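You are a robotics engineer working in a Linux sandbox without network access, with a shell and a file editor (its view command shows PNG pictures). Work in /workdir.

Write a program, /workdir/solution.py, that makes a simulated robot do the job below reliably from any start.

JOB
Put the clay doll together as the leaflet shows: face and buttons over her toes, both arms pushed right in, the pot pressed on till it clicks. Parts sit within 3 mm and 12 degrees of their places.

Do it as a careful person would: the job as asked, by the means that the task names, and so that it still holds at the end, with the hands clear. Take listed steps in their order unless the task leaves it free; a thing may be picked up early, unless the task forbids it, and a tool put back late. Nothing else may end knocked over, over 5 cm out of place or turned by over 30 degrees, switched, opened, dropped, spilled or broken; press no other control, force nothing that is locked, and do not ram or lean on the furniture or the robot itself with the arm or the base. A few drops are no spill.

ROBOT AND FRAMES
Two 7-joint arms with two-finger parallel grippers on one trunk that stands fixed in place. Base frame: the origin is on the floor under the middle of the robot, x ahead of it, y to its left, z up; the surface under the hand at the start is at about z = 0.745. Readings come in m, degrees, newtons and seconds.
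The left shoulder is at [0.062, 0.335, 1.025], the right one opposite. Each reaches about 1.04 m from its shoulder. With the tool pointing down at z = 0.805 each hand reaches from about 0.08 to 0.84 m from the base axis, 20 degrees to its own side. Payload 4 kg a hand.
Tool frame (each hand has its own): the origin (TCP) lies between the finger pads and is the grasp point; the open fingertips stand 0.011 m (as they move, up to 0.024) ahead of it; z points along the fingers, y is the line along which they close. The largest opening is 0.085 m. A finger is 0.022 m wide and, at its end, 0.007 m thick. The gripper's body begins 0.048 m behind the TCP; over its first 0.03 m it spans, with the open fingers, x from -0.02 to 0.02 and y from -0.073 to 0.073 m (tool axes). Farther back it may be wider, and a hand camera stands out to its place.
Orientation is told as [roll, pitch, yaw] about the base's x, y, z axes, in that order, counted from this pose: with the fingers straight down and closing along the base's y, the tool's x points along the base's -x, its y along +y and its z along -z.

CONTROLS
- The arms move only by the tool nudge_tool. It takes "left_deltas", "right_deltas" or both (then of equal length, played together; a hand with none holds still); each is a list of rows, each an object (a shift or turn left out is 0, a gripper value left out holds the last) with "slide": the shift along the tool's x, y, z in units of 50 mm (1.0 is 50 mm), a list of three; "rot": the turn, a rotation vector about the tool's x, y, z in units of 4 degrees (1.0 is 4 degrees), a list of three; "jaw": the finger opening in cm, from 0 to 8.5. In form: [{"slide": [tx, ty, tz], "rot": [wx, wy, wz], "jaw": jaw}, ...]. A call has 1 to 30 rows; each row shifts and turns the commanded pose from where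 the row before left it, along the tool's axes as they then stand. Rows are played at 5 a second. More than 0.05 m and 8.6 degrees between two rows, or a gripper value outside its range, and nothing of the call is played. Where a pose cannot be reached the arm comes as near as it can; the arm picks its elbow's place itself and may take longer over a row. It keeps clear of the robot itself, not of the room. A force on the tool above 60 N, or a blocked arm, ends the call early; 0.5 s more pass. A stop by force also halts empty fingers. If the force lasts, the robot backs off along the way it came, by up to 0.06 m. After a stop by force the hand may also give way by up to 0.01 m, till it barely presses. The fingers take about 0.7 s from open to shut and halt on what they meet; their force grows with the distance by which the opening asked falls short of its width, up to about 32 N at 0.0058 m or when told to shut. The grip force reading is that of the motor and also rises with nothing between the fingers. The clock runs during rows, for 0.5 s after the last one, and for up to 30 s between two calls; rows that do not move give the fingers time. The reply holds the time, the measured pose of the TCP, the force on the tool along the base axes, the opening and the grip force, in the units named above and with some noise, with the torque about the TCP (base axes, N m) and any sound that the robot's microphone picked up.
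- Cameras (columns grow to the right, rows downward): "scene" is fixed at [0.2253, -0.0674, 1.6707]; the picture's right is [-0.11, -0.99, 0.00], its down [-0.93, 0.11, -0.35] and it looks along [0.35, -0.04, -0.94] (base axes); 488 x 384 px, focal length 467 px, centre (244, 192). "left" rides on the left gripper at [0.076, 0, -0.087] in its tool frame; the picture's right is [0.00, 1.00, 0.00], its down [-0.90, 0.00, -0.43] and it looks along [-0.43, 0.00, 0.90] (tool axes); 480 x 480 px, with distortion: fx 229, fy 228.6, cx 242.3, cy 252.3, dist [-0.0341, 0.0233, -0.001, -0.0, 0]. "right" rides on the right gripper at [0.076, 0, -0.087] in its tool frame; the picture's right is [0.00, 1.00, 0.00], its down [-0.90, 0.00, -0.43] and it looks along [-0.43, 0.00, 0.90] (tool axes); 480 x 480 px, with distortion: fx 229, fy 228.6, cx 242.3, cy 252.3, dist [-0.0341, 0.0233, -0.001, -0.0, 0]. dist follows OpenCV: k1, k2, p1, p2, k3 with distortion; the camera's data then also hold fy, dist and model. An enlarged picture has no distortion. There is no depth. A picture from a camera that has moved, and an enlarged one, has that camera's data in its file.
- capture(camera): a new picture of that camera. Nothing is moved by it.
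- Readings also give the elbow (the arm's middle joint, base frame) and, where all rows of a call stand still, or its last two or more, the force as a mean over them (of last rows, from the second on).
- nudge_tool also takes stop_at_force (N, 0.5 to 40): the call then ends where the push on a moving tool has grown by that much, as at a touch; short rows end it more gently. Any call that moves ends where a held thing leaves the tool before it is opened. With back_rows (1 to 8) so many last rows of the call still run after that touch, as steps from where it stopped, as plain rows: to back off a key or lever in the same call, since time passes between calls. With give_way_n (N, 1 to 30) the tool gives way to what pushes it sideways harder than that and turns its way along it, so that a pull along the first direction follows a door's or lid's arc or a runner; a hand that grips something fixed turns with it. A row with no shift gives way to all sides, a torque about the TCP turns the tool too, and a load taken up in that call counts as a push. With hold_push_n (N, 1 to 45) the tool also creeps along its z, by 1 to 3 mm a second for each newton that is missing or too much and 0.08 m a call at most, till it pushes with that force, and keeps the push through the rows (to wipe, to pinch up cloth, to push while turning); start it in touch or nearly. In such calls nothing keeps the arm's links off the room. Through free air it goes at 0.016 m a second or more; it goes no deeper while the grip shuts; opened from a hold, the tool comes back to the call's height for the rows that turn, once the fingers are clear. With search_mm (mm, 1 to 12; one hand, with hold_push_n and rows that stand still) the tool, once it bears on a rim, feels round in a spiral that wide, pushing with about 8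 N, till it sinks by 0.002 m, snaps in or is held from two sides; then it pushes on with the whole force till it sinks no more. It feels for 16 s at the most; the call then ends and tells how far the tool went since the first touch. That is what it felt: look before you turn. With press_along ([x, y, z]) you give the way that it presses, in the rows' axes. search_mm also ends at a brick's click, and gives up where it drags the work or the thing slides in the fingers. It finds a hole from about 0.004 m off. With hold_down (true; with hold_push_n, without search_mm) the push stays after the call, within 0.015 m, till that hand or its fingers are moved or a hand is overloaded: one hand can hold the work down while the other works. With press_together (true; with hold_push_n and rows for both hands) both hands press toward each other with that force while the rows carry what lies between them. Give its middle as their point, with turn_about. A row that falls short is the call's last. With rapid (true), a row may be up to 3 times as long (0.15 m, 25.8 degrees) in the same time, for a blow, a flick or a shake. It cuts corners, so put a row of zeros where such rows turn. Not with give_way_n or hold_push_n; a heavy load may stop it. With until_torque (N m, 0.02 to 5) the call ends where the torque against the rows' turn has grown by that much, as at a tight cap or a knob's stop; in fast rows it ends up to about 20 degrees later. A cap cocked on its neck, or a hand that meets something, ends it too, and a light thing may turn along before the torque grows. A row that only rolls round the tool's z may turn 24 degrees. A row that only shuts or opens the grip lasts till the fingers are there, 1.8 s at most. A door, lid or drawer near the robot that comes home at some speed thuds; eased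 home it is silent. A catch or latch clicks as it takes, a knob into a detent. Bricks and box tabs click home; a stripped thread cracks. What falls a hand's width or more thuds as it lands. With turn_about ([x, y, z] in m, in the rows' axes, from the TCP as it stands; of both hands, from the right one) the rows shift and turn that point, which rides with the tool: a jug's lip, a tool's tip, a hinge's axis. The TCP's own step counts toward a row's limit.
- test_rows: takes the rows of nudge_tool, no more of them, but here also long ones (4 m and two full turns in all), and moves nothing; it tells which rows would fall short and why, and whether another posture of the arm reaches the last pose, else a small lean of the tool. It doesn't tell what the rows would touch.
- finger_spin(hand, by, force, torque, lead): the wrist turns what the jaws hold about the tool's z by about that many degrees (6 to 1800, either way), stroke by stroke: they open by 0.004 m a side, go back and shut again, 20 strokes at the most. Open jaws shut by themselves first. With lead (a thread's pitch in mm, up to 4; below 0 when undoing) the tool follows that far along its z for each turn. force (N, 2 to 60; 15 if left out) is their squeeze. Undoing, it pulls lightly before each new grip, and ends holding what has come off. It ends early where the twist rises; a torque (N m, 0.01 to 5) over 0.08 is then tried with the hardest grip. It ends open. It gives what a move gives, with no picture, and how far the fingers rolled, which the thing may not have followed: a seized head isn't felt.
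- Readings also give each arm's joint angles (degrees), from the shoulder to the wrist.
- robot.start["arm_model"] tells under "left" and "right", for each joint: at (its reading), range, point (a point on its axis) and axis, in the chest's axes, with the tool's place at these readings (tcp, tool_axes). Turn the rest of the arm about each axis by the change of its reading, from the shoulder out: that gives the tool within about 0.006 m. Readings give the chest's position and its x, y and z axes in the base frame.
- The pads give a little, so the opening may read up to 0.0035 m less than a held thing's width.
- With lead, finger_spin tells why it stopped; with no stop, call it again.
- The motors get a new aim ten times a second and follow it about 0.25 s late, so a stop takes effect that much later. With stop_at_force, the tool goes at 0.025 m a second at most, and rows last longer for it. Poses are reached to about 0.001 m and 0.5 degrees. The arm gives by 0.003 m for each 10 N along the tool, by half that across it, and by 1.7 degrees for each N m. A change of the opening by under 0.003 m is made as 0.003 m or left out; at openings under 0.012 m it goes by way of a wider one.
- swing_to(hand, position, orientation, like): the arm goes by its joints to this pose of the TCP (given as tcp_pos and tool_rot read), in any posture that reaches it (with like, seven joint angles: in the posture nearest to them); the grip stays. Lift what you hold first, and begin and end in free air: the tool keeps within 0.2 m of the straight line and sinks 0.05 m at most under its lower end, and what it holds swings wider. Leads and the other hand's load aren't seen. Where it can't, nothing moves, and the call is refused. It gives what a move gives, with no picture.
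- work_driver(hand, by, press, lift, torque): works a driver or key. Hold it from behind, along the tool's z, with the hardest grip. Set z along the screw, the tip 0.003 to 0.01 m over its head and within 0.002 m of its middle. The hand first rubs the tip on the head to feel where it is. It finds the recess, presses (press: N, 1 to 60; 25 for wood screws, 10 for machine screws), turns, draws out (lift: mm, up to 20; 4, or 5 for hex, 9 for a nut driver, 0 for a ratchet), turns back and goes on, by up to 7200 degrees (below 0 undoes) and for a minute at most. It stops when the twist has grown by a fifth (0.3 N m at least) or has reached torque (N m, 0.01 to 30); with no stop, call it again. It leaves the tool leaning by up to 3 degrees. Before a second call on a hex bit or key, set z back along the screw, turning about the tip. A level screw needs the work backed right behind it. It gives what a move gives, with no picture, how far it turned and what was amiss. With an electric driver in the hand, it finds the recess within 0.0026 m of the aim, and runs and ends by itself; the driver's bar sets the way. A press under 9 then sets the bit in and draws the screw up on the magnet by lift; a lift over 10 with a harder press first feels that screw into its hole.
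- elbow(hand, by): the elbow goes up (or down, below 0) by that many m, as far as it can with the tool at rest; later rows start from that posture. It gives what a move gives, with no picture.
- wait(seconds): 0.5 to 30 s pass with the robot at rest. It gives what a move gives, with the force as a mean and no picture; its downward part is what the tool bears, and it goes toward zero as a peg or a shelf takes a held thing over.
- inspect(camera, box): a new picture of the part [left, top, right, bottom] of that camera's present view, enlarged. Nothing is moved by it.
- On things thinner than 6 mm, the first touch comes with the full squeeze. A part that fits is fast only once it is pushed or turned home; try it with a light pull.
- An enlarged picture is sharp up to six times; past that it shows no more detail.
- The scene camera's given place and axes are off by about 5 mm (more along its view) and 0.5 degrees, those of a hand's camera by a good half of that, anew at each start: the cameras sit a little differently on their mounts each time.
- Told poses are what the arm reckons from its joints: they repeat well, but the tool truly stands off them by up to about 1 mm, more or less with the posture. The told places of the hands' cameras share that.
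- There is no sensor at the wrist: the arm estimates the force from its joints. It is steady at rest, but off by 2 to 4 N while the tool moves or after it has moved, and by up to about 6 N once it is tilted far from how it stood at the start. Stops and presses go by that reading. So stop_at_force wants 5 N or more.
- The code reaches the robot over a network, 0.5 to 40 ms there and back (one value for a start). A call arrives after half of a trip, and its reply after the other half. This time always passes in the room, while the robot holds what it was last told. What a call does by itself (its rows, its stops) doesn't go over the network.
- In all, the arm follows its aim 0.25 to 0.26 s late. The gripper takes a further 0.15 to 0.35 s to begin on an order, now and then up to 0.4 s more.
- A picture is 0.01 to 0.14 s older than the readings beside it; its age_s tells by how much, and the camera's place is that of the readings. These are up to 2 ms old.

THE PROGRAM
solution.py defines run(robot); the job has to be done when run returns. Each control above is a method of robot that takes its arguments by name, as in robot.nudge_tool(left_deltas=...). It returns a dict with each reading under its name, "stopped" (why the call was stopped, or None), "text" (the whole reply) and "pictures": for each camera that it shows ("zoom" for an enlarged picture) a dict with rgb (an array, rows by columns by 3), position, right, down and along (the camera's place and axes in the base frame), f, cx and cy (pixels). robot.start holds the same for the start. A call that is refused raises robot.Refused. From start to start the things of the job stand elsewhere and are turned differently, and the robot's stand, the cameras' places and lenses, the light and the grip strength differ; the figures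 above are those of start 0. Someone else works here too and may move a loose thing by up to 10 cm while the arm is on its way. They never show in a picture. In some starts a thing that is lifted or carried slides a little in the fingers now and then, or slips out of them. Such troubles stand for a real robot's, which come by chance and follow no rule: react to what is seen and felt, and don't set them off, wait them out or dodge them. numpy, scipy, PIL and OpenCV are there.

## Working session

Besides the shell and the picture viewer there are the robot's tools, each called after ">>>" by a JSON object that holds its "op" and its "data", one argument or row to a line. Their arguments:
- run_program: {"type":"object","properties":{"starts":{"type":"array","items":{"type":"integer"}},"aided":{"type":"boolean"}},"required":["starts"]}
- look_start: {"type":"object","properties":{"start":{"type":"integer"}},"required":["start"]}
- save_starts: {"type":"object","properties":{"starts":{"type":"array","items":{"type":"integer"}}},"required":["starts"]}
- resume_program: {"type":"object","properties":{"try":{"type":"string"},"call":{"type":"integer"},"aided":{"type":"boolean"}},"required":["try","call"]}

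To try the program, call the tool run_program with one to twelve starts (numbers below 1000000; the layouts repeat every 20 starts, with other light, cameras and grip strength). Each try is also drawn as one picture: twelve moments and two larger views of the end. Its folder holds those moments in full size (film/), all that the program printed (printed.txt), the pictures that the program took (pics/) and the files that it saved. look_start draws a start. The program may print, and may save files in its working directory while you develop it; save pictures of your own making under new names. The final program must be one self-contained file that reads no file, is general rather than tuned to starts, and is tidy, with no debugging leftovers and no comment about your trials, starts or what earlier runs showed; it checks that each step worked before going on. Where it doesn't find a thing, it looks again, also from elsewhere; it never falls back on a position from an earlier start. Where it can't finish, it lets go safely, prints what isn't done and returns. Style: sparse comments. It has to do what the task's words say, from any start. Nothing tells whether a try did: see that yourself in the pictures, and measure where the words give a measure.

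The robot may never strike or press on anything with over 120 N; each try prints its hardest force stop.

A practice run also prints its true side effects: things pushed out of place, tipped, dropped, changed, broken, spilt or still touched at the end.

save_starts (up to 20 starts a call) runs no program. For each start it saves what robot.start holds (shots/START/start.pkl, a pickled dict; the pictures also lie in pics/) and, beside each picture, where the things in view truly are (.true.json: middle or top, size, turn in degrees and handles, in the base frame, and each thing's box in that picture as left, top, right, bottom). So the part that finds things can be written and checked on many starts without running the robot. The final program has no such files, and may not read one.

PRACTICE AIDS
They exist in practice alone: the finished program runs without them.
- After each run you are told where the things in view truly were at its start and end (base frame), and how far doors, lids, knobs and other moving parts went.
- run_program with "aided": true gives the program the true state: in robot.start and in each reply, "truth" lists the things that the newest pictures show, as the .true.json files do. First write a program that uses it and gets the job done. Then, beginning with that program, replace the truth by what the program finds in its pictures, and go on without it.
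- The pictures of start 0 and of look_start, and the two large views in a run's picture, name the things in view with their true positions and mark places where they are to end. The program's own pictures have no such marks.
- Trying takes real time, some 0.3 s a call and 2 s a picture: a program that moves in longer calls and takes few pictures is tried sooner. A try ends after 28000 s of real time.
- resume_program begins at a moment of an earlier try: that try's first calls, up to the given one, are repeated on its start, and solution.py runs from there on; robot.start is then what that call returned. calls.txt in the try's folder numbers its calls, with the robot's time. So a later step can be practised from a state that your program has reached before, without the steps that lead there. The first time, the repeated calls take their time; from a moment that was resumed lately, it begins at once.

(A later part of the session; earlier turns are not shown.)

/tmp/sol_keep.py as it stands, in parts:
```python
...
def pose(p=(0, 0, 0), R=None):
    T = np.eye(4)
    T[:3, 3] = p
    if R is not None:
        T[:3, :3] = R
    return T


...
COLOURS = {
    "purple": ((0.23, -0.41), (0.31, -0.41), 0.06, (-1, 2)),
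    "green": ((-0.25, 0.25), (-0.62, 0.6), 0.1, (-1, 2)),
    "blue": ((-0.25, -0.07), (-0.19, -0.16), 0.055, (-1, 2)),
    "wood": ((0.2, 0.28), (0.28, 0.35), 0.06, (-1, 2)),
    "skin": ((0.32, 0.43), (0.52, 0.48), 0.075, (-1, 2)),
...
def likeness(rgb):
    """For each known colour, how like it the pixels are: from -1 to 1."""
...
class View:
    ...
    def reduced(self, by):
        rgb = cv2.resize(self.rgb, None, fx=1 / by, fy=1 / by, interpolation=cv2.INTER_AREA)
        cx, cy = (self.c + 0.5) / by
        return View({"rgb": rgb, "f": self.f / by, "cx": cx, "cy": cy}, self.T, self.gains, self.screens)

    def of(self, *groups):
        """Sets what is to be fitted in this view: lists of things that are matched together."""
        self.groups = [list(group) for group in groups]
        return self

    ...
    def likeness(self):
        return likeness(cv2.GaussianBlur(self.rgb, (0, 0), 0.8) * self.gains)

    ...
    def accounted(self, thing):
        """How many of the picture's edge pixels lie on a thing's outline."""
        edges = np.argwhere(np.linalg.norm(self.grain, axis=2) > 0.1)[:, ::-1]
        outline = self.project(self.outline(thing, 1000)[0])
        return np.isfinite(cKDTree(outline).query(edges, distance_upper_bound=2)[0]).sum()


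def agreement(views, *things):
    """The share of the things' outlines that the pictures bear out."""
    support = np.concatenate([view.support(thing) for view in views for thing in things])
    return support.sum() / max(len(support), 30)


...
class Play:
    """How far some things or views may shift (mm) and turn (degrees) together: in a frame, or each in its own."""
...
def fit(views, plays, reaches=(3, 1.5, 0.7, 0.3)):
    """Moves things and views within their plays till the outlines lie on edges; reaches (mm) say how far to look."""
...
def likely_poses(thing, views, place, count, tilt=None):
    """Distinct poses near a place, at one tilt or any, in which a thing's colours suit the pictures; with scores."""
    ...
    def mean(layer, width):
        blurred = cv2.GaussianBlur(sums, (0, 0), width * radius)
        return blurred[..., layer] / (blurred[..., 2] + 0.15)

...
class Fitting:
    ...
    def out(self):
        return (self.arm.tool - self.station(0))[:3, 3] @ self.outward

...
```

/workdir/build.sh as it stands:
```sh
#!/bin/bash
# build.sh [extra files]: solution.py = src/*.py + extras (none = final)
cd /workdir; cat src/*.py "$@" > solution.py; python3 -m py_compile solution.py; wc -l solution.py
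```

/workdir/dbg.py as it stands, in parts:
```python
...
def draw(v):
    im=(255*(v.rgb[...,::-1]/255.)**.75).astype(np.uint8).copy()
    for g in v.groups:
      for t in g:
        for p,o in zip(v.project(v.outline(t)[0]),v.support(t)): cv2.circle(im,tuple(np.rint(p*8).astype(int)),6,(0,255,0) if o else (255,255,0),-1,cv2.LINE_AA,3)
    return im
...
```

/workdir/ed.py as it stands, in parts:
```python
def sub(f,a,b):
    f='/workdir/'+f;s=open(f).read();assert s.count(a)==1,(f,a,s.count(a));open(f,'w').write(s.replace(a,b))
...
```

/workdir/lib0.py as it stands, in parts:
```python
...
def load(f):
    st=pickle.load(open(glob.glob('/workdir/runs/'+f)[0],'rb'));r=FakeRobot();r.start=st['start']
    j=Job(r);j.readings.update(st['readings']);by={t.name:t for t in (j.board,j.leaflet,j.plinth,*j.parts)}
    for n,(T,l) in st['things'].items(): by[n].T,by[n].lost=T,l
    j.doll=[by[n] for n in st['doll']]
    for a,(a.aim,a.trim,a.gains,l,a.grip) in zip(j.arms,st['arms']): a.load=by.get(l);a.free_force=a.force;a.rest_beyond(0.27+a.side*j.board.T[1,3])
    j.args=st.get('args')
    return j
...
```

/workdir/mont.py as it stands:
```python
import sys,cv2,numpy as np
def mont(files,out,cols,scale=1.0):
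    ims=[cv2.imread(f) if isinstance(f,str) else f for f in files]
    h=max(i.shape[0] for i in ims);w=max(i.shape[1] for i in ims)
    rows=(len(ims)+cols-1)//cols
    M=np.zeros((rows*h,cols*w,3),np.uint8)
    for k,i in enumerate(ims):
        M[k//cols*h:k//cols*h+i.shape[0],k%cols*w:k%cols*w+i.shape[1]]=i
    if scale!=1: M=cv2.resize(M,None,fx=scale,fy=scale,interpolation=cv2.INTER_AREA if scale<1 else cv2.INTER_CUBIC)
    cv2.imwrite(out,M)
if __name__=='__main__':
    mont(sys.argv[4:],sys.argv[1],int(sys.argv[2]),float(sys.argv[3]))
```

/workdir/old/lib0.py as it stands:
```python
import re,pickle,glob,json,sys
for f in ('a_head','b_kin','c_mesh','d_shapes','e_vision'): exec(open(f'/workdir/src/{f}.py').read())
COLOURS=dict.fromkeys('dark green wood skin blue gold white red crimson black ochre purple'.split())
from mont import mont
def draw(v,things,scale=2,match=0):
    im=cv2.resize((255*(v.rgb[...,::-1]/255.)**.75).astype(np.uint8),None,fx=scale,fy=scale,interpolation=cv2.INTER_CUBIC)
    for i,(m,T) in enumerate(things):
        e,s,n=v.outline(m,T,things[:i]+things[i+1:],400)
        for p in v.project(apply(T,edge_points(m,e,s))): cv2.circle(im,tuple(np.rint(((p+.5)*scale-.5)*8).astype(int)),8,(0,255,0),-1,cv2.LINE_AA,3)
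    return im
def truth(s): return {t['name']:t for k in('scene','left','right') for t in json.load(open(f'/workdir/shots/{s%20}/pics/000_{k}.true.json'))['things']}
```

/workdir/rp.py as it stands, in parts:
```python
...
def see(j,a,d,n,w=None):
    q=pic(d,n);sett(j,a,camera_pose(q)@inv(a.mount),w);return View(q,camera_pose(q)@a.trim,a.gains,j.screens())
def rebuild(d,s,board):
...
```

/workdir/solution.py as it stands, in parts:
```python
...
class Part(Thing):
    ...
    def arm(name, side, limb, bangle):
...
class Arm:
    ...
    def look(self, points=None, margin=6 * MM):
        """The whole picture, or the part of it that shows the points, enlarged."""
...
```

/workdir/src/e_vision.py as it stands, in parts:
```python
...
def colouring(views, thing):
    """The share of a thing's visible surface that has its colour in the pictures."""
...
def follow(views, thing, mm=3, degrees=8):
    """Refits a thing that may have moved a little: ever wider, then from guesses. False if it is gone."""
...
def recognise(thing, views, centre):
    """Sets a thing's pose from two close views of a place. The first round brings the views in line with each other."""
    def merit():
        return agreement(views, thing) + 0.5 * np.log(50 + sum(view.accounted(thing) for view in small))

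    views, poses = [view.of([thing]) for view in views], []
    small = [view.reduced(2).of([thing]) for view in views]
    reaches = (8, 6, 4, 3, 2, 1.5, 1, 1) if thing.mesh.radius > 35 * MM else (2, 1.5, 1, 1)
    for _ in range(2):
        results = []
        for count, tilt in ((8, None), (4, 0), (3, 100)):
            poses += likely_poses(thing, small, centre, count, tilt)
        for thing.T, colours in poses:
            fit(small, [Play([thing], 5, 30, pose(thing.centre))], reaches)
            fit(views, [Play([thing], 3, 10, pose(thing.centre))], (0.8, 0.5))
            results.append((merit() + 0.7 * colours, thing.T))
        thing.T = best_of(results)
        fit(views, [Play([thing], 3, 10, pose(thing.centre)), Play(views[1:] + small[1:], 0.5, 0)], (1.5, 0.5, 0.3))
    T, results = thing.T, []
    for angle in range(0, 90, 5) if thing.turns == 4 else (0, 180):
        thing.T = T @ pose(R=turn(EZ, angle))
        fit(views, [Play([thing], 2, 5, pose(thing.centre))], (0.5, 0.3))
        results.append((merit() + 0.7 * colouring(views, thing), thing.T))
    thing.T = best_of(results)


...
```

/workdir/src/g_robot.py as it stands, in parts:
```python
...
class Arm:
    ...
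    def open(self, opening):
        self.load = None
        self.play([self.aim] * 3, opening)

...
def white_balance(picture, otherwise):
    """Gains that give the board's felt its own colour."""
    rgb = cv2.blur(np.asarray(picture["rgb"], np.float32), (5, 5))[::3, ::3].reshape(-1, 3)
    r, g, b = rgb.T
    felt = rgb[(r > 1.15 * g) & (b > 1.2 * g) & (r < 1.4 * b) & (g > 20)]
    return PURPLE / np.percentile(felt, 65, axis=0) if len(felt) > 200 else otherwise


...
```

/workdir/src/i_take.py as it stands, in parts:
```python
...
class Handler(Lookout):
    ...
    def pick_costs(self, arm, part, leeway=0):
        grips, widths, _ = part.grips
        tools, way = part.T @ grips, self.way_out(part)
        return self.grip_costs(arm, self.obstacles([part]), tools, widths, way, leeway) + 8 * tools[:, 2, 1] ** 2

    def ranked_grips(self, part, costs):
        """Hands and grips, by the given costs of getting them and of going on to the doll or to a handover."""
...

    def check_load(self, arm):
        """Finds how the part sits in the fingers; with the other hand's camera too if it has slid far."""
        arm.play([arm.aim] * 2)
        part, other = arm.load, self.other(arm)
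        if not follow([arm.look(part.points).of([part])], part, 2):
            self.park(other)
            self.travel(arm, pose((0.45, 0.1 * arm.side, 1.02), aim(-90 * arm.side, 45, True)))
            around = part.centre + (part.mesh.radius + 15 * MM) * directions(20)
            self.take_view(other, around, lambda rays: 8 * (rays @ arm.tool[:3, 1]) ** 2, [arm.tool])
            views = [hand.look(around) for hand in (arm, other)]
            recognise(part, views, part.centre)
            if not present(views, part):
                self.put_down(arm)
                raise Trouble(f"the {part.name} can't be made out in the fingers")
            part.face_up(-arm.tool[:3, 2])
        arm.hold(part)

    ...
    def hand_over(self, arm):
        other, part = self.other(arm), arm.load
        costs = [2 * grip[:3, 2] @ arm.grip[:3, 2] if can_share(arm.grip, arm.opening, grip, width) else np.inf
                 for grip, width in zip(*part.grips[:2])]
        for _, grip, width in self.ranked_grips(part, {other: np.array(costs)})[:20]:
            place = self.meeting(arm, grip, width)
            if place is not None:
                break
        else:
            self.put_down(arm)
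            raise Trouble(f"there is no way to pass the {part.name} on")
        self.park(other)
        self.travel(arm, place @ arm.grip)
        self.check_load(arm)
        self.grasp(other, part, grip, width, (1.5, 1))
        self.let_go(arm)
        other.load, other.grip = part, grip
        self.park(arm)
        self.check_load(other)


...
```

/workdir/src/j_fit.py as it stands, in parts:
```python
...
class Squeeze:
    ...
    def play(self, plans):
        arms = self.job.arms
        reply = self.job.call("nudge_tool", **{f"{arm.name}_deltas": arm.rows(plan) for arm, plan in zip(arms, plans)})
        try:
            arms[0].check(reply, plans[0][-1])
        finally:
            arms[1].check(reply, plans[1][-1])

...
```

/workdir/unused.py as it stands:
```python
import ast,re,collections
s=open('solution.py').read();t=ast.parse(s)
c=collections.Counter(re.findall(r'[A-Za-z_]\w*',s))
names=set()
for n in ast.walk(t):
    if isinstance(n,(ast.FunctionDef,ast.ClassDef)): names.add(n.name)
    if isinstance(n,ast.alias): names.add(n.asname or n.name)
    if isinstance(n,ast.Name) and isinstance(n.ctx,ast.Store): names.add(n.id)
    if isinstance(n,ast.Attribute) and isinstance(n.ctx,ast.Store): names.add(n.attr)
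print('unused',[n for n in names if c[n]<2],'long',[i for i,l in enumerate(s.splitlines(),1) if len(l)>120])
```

```bash
cd /workdir && cat > t13.py <<'EOF'
exec(open('rp.py').read())
d='runs/055_start190';j=rebuild(d,190,(.628,-.035));L,R=j.arms;p=thing=j.parts[6];p.lost=True;ims=[]
views=[see(j,R,d,n,.085).of([p]) for n in(70,74)];small=[v.reduced(2).of([p]) for v in views];centre=np.array([.7675,-.185,.762])
res=[]
for count,tilt in ((8,None),(4,0),(3,100),(4,20),(4,40)):
    for p.T,col in likely_poses(p,small,centre,count,tilt):
        z0=p.T[:3,2]
        fit(small,[Play([p],5,30,pose(p.centre))],(2,1.5,1,1));fit(views,[Play([p],3,10,pose(p.centre))],(.8,.5))
        a=agreement(views,p);ac=.5*np.log(50+sum(v.accounted(p) for v in small))
        print(tilt,z0,p.T[:3,2],p.centre*1000,f'{a:.2f} {ac:.2f} {col:.2f} -> {a+ac+.7*col:.2f}');res.append((a+ac+.7*col,p.T))
for s,p.T in sorted(res,key=lambda r:-r[0])[:3]: ims+=[cv2.resize(draw(v),(400,400)) for v in views]
cv2.imwrite('/tmp/b.png',np.vstack([np.hstack(ims[k::2]) for k in range(2)]))
EOF
time ./py t13.py; grep -n "def make_pot" -A16 src/d_shapes.py
```

```text
None [-0.15  0.51 -0.85] [-0.08  0.4  -0.91] [ 768.1  -182.99  755.02] 0.47 3.79 0.75 -> 4.78
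None [-0.07  0.2  -0.98] [-0.02  0.34 -0.94] [ 768.41 -183.02  755.  ] 0.44 3.81 0.75 -> 4.77
None [-0.26  0.59 -0.76] [-0.16  0.49 -0.86] [ 768.58 -183.85  756.03] 0.39 3.79 0.74 -> 4.70
None [-0.23  0.46 -0.86] [-0.07  0.4  -0.91] [ 768.16 -182.95  754.91] 0.48 3.79 0.74 -> 4.79
None [-0.04  0.16 -0.99] [ 0.13  0.27 -0.95] [ 768.47 -183.23  754.81] 0.48 3.81 0.74 -> 4.81
None [-0.31  0.36 -0.88] [-0.25  0.32 -0.91] [ 767.97 -183.06  754.96] 0.48 3.80 0.74 -> 4.79
None [-0.1   0.39 -0.91] [-0.06  0.4  -0.91] [ 768.27 -182.93  754.82] 0.48 3.79 0.74 -> 4.78
None [-0.1   0.17 -0.98] [-0.02  0.35 -0.94] [ 768.29 -183.03  754.81] 0.44 3.80 0.74 -> 4.76
0 [0. 0. 1.] [ 0.09 -0.13  0.99] [ 768.79 -184.8   759.55] 0.25 3.94 0.55 -> 4.57
0 [0. 0. 1.] [ 0.22 -0.19  0.96] [ 768.8  -183.86  757.78] 0.29 3.95 0.54 -> 4.62
0 [0. 0. 1.] [ 0.08 -0.1   0.99] [ 769.1  -185.18  758.92] 0.27 3.92 0.54 -> 4.57
0 [0. 0. 1.] [ 0.06 -0.17  0.98] [ 769.04 -185.18  759.13] 0.25 3.94 0.53 -> 4.56
100 [ 0.5   0.85 -0.17] [ 0.4   0.91 -0.14] [ 768.8  -184.76  759.4 ] 0.46 3.82 0.70 -> 4.77
100 [ 0.71  0.68 -0.17] [ 0.84  0.52 -0.14] [ 768.54 -184.61  757.96] 0.32 3.81 0.70 -> 4.62
100 [-0.05  0.98 -0.17] [ 0.03  0.99 -0.1 ] [ 768.45 -184.25  758.75] 0.32 3.82 0.70 -> 4.63
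20 [ 0.19 -0.28  0.94] [ 0.28 -0.32  0.91] [ 768.78 -184.75  758.78] 0.40 4.03 0.58 -> 4.84
20 [0.34 0.01 0.94] [ 0.38 -0.23  0.89] [ 768.78 -184.12  757.83] 0.36 3.98 0.58 -> 4.74
20 [ 0.27 -0.21  0.94] [ 0.28 -0.32  0.91] [ 768.86 -184.64  758.69] 0.42 4.03 0.58 -> 4.85
20 [ 0.08 -0.33  0.94] [ 0.32 -0.43  0.84] [ 769.16 -184.13  757.58] 0.62 4.09 0.57 -> 5.12
40 [ 0.37 -0.52  0.77] [ 0.36 -0.42  0.83] [ 768.71 -184.33  757.78] 0.56 4.10 0.61 -> 5.08
40 [ 0.51 -0.39  0.77] [ 0.36 -0.42  0.83] [ 768.67 -184.32  757.77] 0.55 4.10 0.59 -> 5.06
40 [0.64 0.01 0.77] [ 0.57 -0.07  0.82] [ 768.92 -183.77  757.1 ] 0.32 3.92 0.57 -> 4.64
61:def make_pot():
62-    belly = smooth([(7.9, 0), (13.4, 5), (14.85, 11), (13.15, 17), (8.85, 21.35)], 11)
63-    profile = [(0, 8), (2.4, 8), (2.4, 0), *belly, (10.65, 25), (8.35, 25), (0, 25)]
64-    return Mesh((lathe(profile), ["dark"] * 2 + ["ochre"] * 13 + ["skin"]))
65-
66-
67-def make_arm(side, knots, bangle):
68-    line, fine = smooth(knots, 14), smooth(knots, 201)
69-    along = turn(EX, -90 * side).T
70-    sleeve = lathe([(0, 0), (5.1, 0), (6.5, 2.5), (6.9, 6), (6.05, 9), (3.5, 12), (0, 12.8)], 24) @ along
71-    peg = lathe([(0, -10), (-1.6, -10), (-2.5, -9), (-2.5, 0)], 4) @ along
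72-    return Mesh((sleeve, "crimson"), (peg, "wood"), (tube(line, np.linspace(4.3, 3.65, 14)), "skin"),
73-                (tube(fine[list(bangle)], [4.4, 4.4]), "gold"), (ball(line[-1], 4.4, 16), "skin"))
74-
75-
76-def arm_stand():
77-    return block((41, -213, 0), (59, -187, 56.6)), "wood"
real	0m15.283s
user	0m14.380s
sys	0m1.067s
```

View /tmp/b.png

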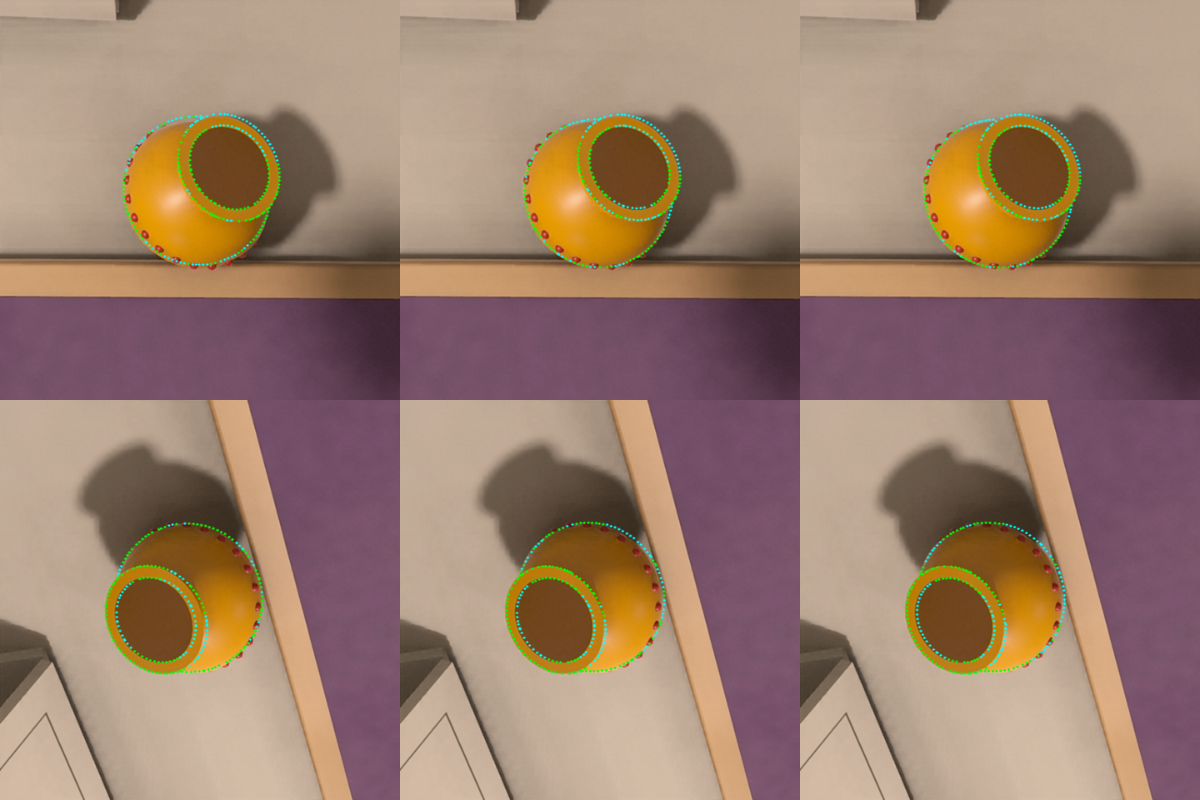

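```bash
cd /workdir && grep -n "COLOURS" -A14 src/a_head.py | head -30; cat > t14.py <<'EOF'
exec(open('rp.py').read())
d='runs/055_start190';j=rebuild(d,190,(.628,-.035));L,R=j.arms;p=thing=j.parts[6];p.lost=True;ims=[]
views=[see(j,R,d,n,.085).of([p]) for n in(70,74)];N=list(COLOURS)
for v,xy in zip(views,((228,168),(155,218))):
    x,y=(np.array(xy)*v.size/400).astype(int);c=v.rgb[y-3:y+4,x-3:x+4].mean((0,1))*v.gains;r,g,b=c+3;print(c,3*(r-g)/(r+g+b),3*(g-b)/(r+g+b),r/255,v.gains)
    ims.append(np.hstack([cv2.resize(np.uint8((v.likeness[N.index(k)]+1)*127),(400,400)) for k in('ochre','skin','dark')]))
cv2.imwrite('/tmp/b.png',np.vstack(ims))
EOF
./py t14.py
```

```text
[79.16 51.11 19.54] 0.5298842797795313 0.596300555337887 0.32221358007517253 [0.96 1.17 1.3 ]
[82.62 53.94 20.08] 0.5194940440291751 0.6133381685510407 0.33577464886395064 [0.96 1.17 1.3 ]
```

View /tmp/b.png

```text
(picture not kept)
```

```bash
cd /workdir; grep -n "^COLOURS" -B2 -A16 src/*.py | cut -d- -f3- | head -30; cat > t15.py <<'EOF'
exec(open('lib0.py').read())
N=list(COLOURS)
for s in sorted(int(x.split('/')[1]) for x in glob.glob('shots/*/start.pkl')):
    st=pickle.load(open(f'shots/{s}/start.pkl','rb'));out=[]
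    for k in ('left','right'):
        q=st['pictures'][k];t=[t for t in json.load(open(f'shots/{s}/pics/000_{k}.true.json'))['things'] if 'pot' in t['name'].split()]
        if not t: continue
        print(s,t[0]);raise SystemExit
EOF
./py t15.py; ls runs | tail -30 | tr '\n' ' '
```

```text
# Each colour: two ends in the plane of (red - green, green - blue) / mean, a width, and a range of brightness.
src/c_mesh.py:5:COLOURS = {
    "purple": ((0.23, -0.41), (0.31, -0.41), 0.06, (-1, 2)),
    "green": ((-0.25, 0.25), (-0.62, 0.6), 0.1, (-1, 2)),
    "blue": ((-0.25, -0.07), (-0.19, -0.16), 0.055, (-1, 2)),
    "wood": ((0.2, 0.28), (0.28, 0.35), 0.06, (-1, 2)),
    "skin": ((0.32, 0.43), (0.52, 0.48), 0.075, (-1, 2)),
    "ochre": ((0.48, 0.72), (0.52, 1.1), 0.11, (-1, 2)),
    "gold": ((-0.15, 0.2), (0.33, 0.65), 0.1, (0.2, 2)),
    "white": ((-0.05, 0.07), (0.03, 0.02), 0.06, (0.35, 2)),
    "crimson": ((0.8, -0.22), (1.3, -0.4), 0.1, (-1, 2)),
    "red": ((1.25, -0.02), (1.85, -0.04), 0.08, (-1, 2)),
    "black": ((0, 0.06), (0.12, -0.04), 0.09, (-1, 0.3)),
    "dark": ((0, 0), (1, 0), 2, (-1, 0.45)),
}
PURPLE = np.array([96, 72, 112])


0 {'name': 'doll pot', 'centre': [0.681, -0.128, 0.767], 'size': [0.03, 0.03, 0.025], 'yaw': -16.0, 'tilt': 0, 'foot_top_z': [0.755, 0.78], 'box': [135, 299, 145, 306]}
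047_start12 047_start16 047_start17 047_start19 047_start4 047_start7 048_start10 048_start17 048_start4 048_start7 049_start180 049_start181 049_start182 049_start183 049_start184 049_start185 049_start186 049_start187 051_start185 052_start185 053_start185 054_start185 055_start188 055_start189 055_start190 055_start191 055_start192 055_start193 055_start194 055_start205 
```

```bash
cd /workdir && cat > t15.py <<'EOF'
exec(open('lib0.py').read())
N=list(COLOURS)
# the mouth: a dark disc enclosed by ochre in the survey's close-ups
for d in sorted(glob.glob('runs/049_*')+glob.glob('runs/055_*')+glob.glob('runs/04[3-5]_*')):
    F=sorted(glob.glob(d+'/pics/0[0-9]*_right.png'))
    if len(F)<3: continue
    g=white_balance({'rgb':cv2.imread(F[2])[...,::-1]},1);out=[]
    for f in sorted(glob.glob(d+'/pics/0[0-7][0-9]_zoom.png')):
        im=cv2.GaussianBlur(cv2.imread(f)[...,::-1],(0,0),.8)*g;L=likeness(im[::2,::2]);im=im[::2,::2]
        o=(L[N.index('ochre')]>0)&(im[...,0]>120)
        if o.sum()<2500 : continue
        n,lab,st,_=cv2.connectedComponentsWithStats(np.uint8(~o))
        for k in range(1,n):
            if 500<st[k,4]<3500 and st[k,4]>.7*st[k,2]*st[k,3]:
                r,gg,b=np.median(im[lab==k],0)+3;out.append(f'({3*(r-gg)/(r+gg+b):.2f} {3*(gg-b)/(r+gg+b):.2f} {r/255:.2f} skin {np.median(L[4][lab==k]):.1f} och {np.median(L[5][lab==k]):.1f})')
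    print(d[5:],*out[:3])
EOF
time ./py t15.py
```

```text
043_start123
044_start123
044_start140
044_start141
044_start142
044_start143
044_start144
044_start149
044_start152
049_start180
049_start181
049_start182
049_start183
049_start184
049_start185
049_start186
049_start187
055_start188
055_start189
055_start190
055_start191
055_start192
055_start193
055_start194
055_start205
real	0m20.178s
user	0m14.571s
sys	0m0.991s
```

```bash
cd /workdir; ls runs/055_start191/pics | head -40 | tr '\n' ' '; cat > t15.py <<'EOF'
exec(open('lib0.py').read())
N=list(COLOURS)
for d in sorted(glob.glob('runs/049_*')+glob.glob('runs/055_*')):
    F=sorted(glob.glob(d+'/pics/0[1-6]*_right.png'))
    g=white_balance({'rgb':cv2.imread(F[-1])[...,::-1]},1);out=[]
    for f in sorted(glob.glob(d+'/pics/0*_zoom.png'))[6:32]:
        im=cv2.resize(cv2.imread(f)[...,::-1],(240,240),interpolation=cv2.INTER_AREA)*g;L=likeness(im)
        o=(L[N.index('ochre')]>0)&(im[...,1]>80)
        if o.sum()<1200 : continue
        n,lab,st,_=cv2.connectedComponentsWithStats(np.uint8(~o),connectivity=4)
        for k in range(1,n):
            if 300<st[k,4]<5500 and st[k,4]>.65*st[k,2]*st[k,3]:
                r,gg,b=np.median(im[lab==k],0)+3;out.append(f'({3*(r-gg)/(r+gg+b):.2f} {3*(gg-b)/(r+gg+b):.2f} {r/255:.2f} skin {np.median(L[4][lab==k]):.1f} och {np.median(L[5][lab==k]):.1f})')
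    print(d[5:],*out[:2])
EOF
time ./py t15.py
```

```text
000_left.json 000_left.png 000_right.json 000_right.png 000_scene.json 000_scene.png 008_zoom.json 008_zoom.png 010_zoom.json 010_zoom.png 012_zoom.json 012_zoom.png 015_zoom.json 015_zoom.png 017_zoom.json 017_zoom.png 019_zoom.json 019_zoom.png 023_scene.json 023_scene.png 024_left.json 024_left.png 025_right.json 025_right.png 028_left.json 028_left.png 029_zoom.json 029_zoom.png 030_zoom.json 030_zoom.png 031_zoom.json 031_zoom.png 032_zoom.json 032_zoom.png 033_zoom.json 033_zoom.png 036_left.json 036_left.png 037_zoom.json 037_zoom.png 049_start180 (0.43 0.44 0.44 skin 1.0 och -0.4)
049_start181 (0.46 0.48 0.42 skin 1.0 och 0.1) (0.41 0.46 0.43 skin 1.0 och -0.3)
049_start182
049_start183 (0.44 0.42 0.40 skin 1.0 och -0.6) (0.45 0.44 0.40 skin 1.0 och -0.4)
049_start184 (0.40 0.38 0.45 skin 0.9 och -0.9) (0.41 0.39 0.43 skin 0.9 och -0.8)
049_start185 (0.42 0.39 0.41 skin 0.9 och -0.8) (0.43 0.41 0.40 skin 1.0 och -0.7)
049_start186 (0.40 0.36 0.39 skin 0.8 och -0.9) (0.41 0.38 0.40 skin 0.9 och -0.8)
049_start187
055_start188 (0.46 0.33 0.33 skin 0.4 och -1.0) (0.44 0.43 0.45 skin 1.0 och -0.5)
055_start189 (0.51 0.55 0.42 skin 0.9 och 0.6) (0.46 0.47 0.39 skin 1.0 och -0.0)
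055_start190 (0.52 0.60 0.32 skin 0.6 och 0.8) (0.53 0.62 0.34 skin 0.5 och 0.8)
055_start191 (0.42 0.41 0.45 skin 1.0 och -0.7) (0.47 0.49 0.40 skin 1.0 och 0.2)
055_start192 (0.50 0.53 0.44 skin 1.0 och 0.5) (0.51 0.53 0.45 skin 1.0 och 0.5)
055_start193 (0.45 0.44 0.39 skin 1.0 och -0.5) (0.47 0.46 0.41 skin 1.0 och -0.2)
055_start194 (0.39 0.42 0.47 skin 1.0 och -0.7)
055_start205 (0.41 0.40 0.47 skin 1.0 och -0.8) (0.28 0.27 0.51 skin -0.1 och -1.0)
real	0m7.718s
user	0m7.107s
sys	0m0.447s
```

```bash
cd /workdir && cat > e.py <<'EOF'
from ed import *
sub('src/c_mesh.py','''    "ochre":''','''    "brown": ((0.41, 0.39), (0.53, 0.6), 0.075, (-1, 0.62)),
    "ochre":''')
sub('src/d_shapes.py','["ochre"] * 13 + ["skin"]','["ochre"] * 13 + ["brown"]')
sub('src/e_vision.py','((8, None), (4, 0), (3, 100))','((8, None), (4, 0), (3, 35), (3, 100))')
sub('src/i_take.py','''    def check_load(self, arm):
        """Finds how the part sits in the fingers; with the other hand's camera too if it has slid far."""
        arm.play([arm.aim] * 2)
        part, other = arm.load, self.other(arm)
        if not follow([arm.look(part.points).of([part])], part, 2):
''','''    def check_load(self, arm, wary=False):
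        """Finds how the part sits in the fingers; with the other hand's camera too if one view leaves a doubt."""
        arm.play([arm.aim] * 2)
        part, other = arm.load, self.other(arm)
        views = [arm.look(part.points).of([part])]
        if not follow(views, part, 2) or (wary and agreement(views, part) < 0.6):
''')
sub('src/j_fit.py','''        self.check_load(arm)
        while''','''        self.check_load(arm, wary=part.attempts > 0)
        while''')
EOF
python3 e.py; grep -n "likeness\[\|colours ==\|colours !=" src/*.py; ./build.sh && python3 unused.py
cat > t16.py <<'EOF'
exec(open('rp.py').read())
d='runs/055_start190';j=rebuild(d,190,(.628,-.035));L,R=j.arms;p=j.parts[6];p.lost=True
V=[see(j,R,d,n,.085) for n in(70,74)];t=time.process_time();recognise(p,V,np.array([.7675,-.185,.762]));print(agreement(V,p),colouring(V,p),p.centre*1000,p.T[:3,2],time.process_time()-t)
p.lost=False;j.leaflet.T=pose((.85,0,.745))
print([(a.name,azt(p.T@g),w) for a,g,w in j.ranked_grips(p,{a:j.pick_costs(a,p) for a in j.arms})[:3]])
EOF
./py t16.py
cp solution.py solution_056.py
```

```text
src/e_vision.py:87:                corners = apply(T, mesh.vertices)[mesh.quads[mesh.colours != list(COLOURS).index("purple")]]
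src/e_vision.py:338:        like = view.likeness[shares > 0.15].max(0).clip(0, 1)
src/h_find.py:46:        felt = np.max([lookup(view.likeness[0], view.project(grid)) for view in views], 0) > 0.3
2192 solution.py
unused ['run'] long []
0.9284116331096197 0.8351254480286738 [ 768.39 -184.2   756.62] [ 0.36 -0.43  0.83] 17.908552333
[('right', 'az 27 tilt 13 cam 0.2', np.float64(0.029)), ('right', 'az -31 tilt 12 cam 0.2', np.float64(0.029)), ('right', 'az -31 tilt 12 cam 0.2', np.float64(0.029))]
```

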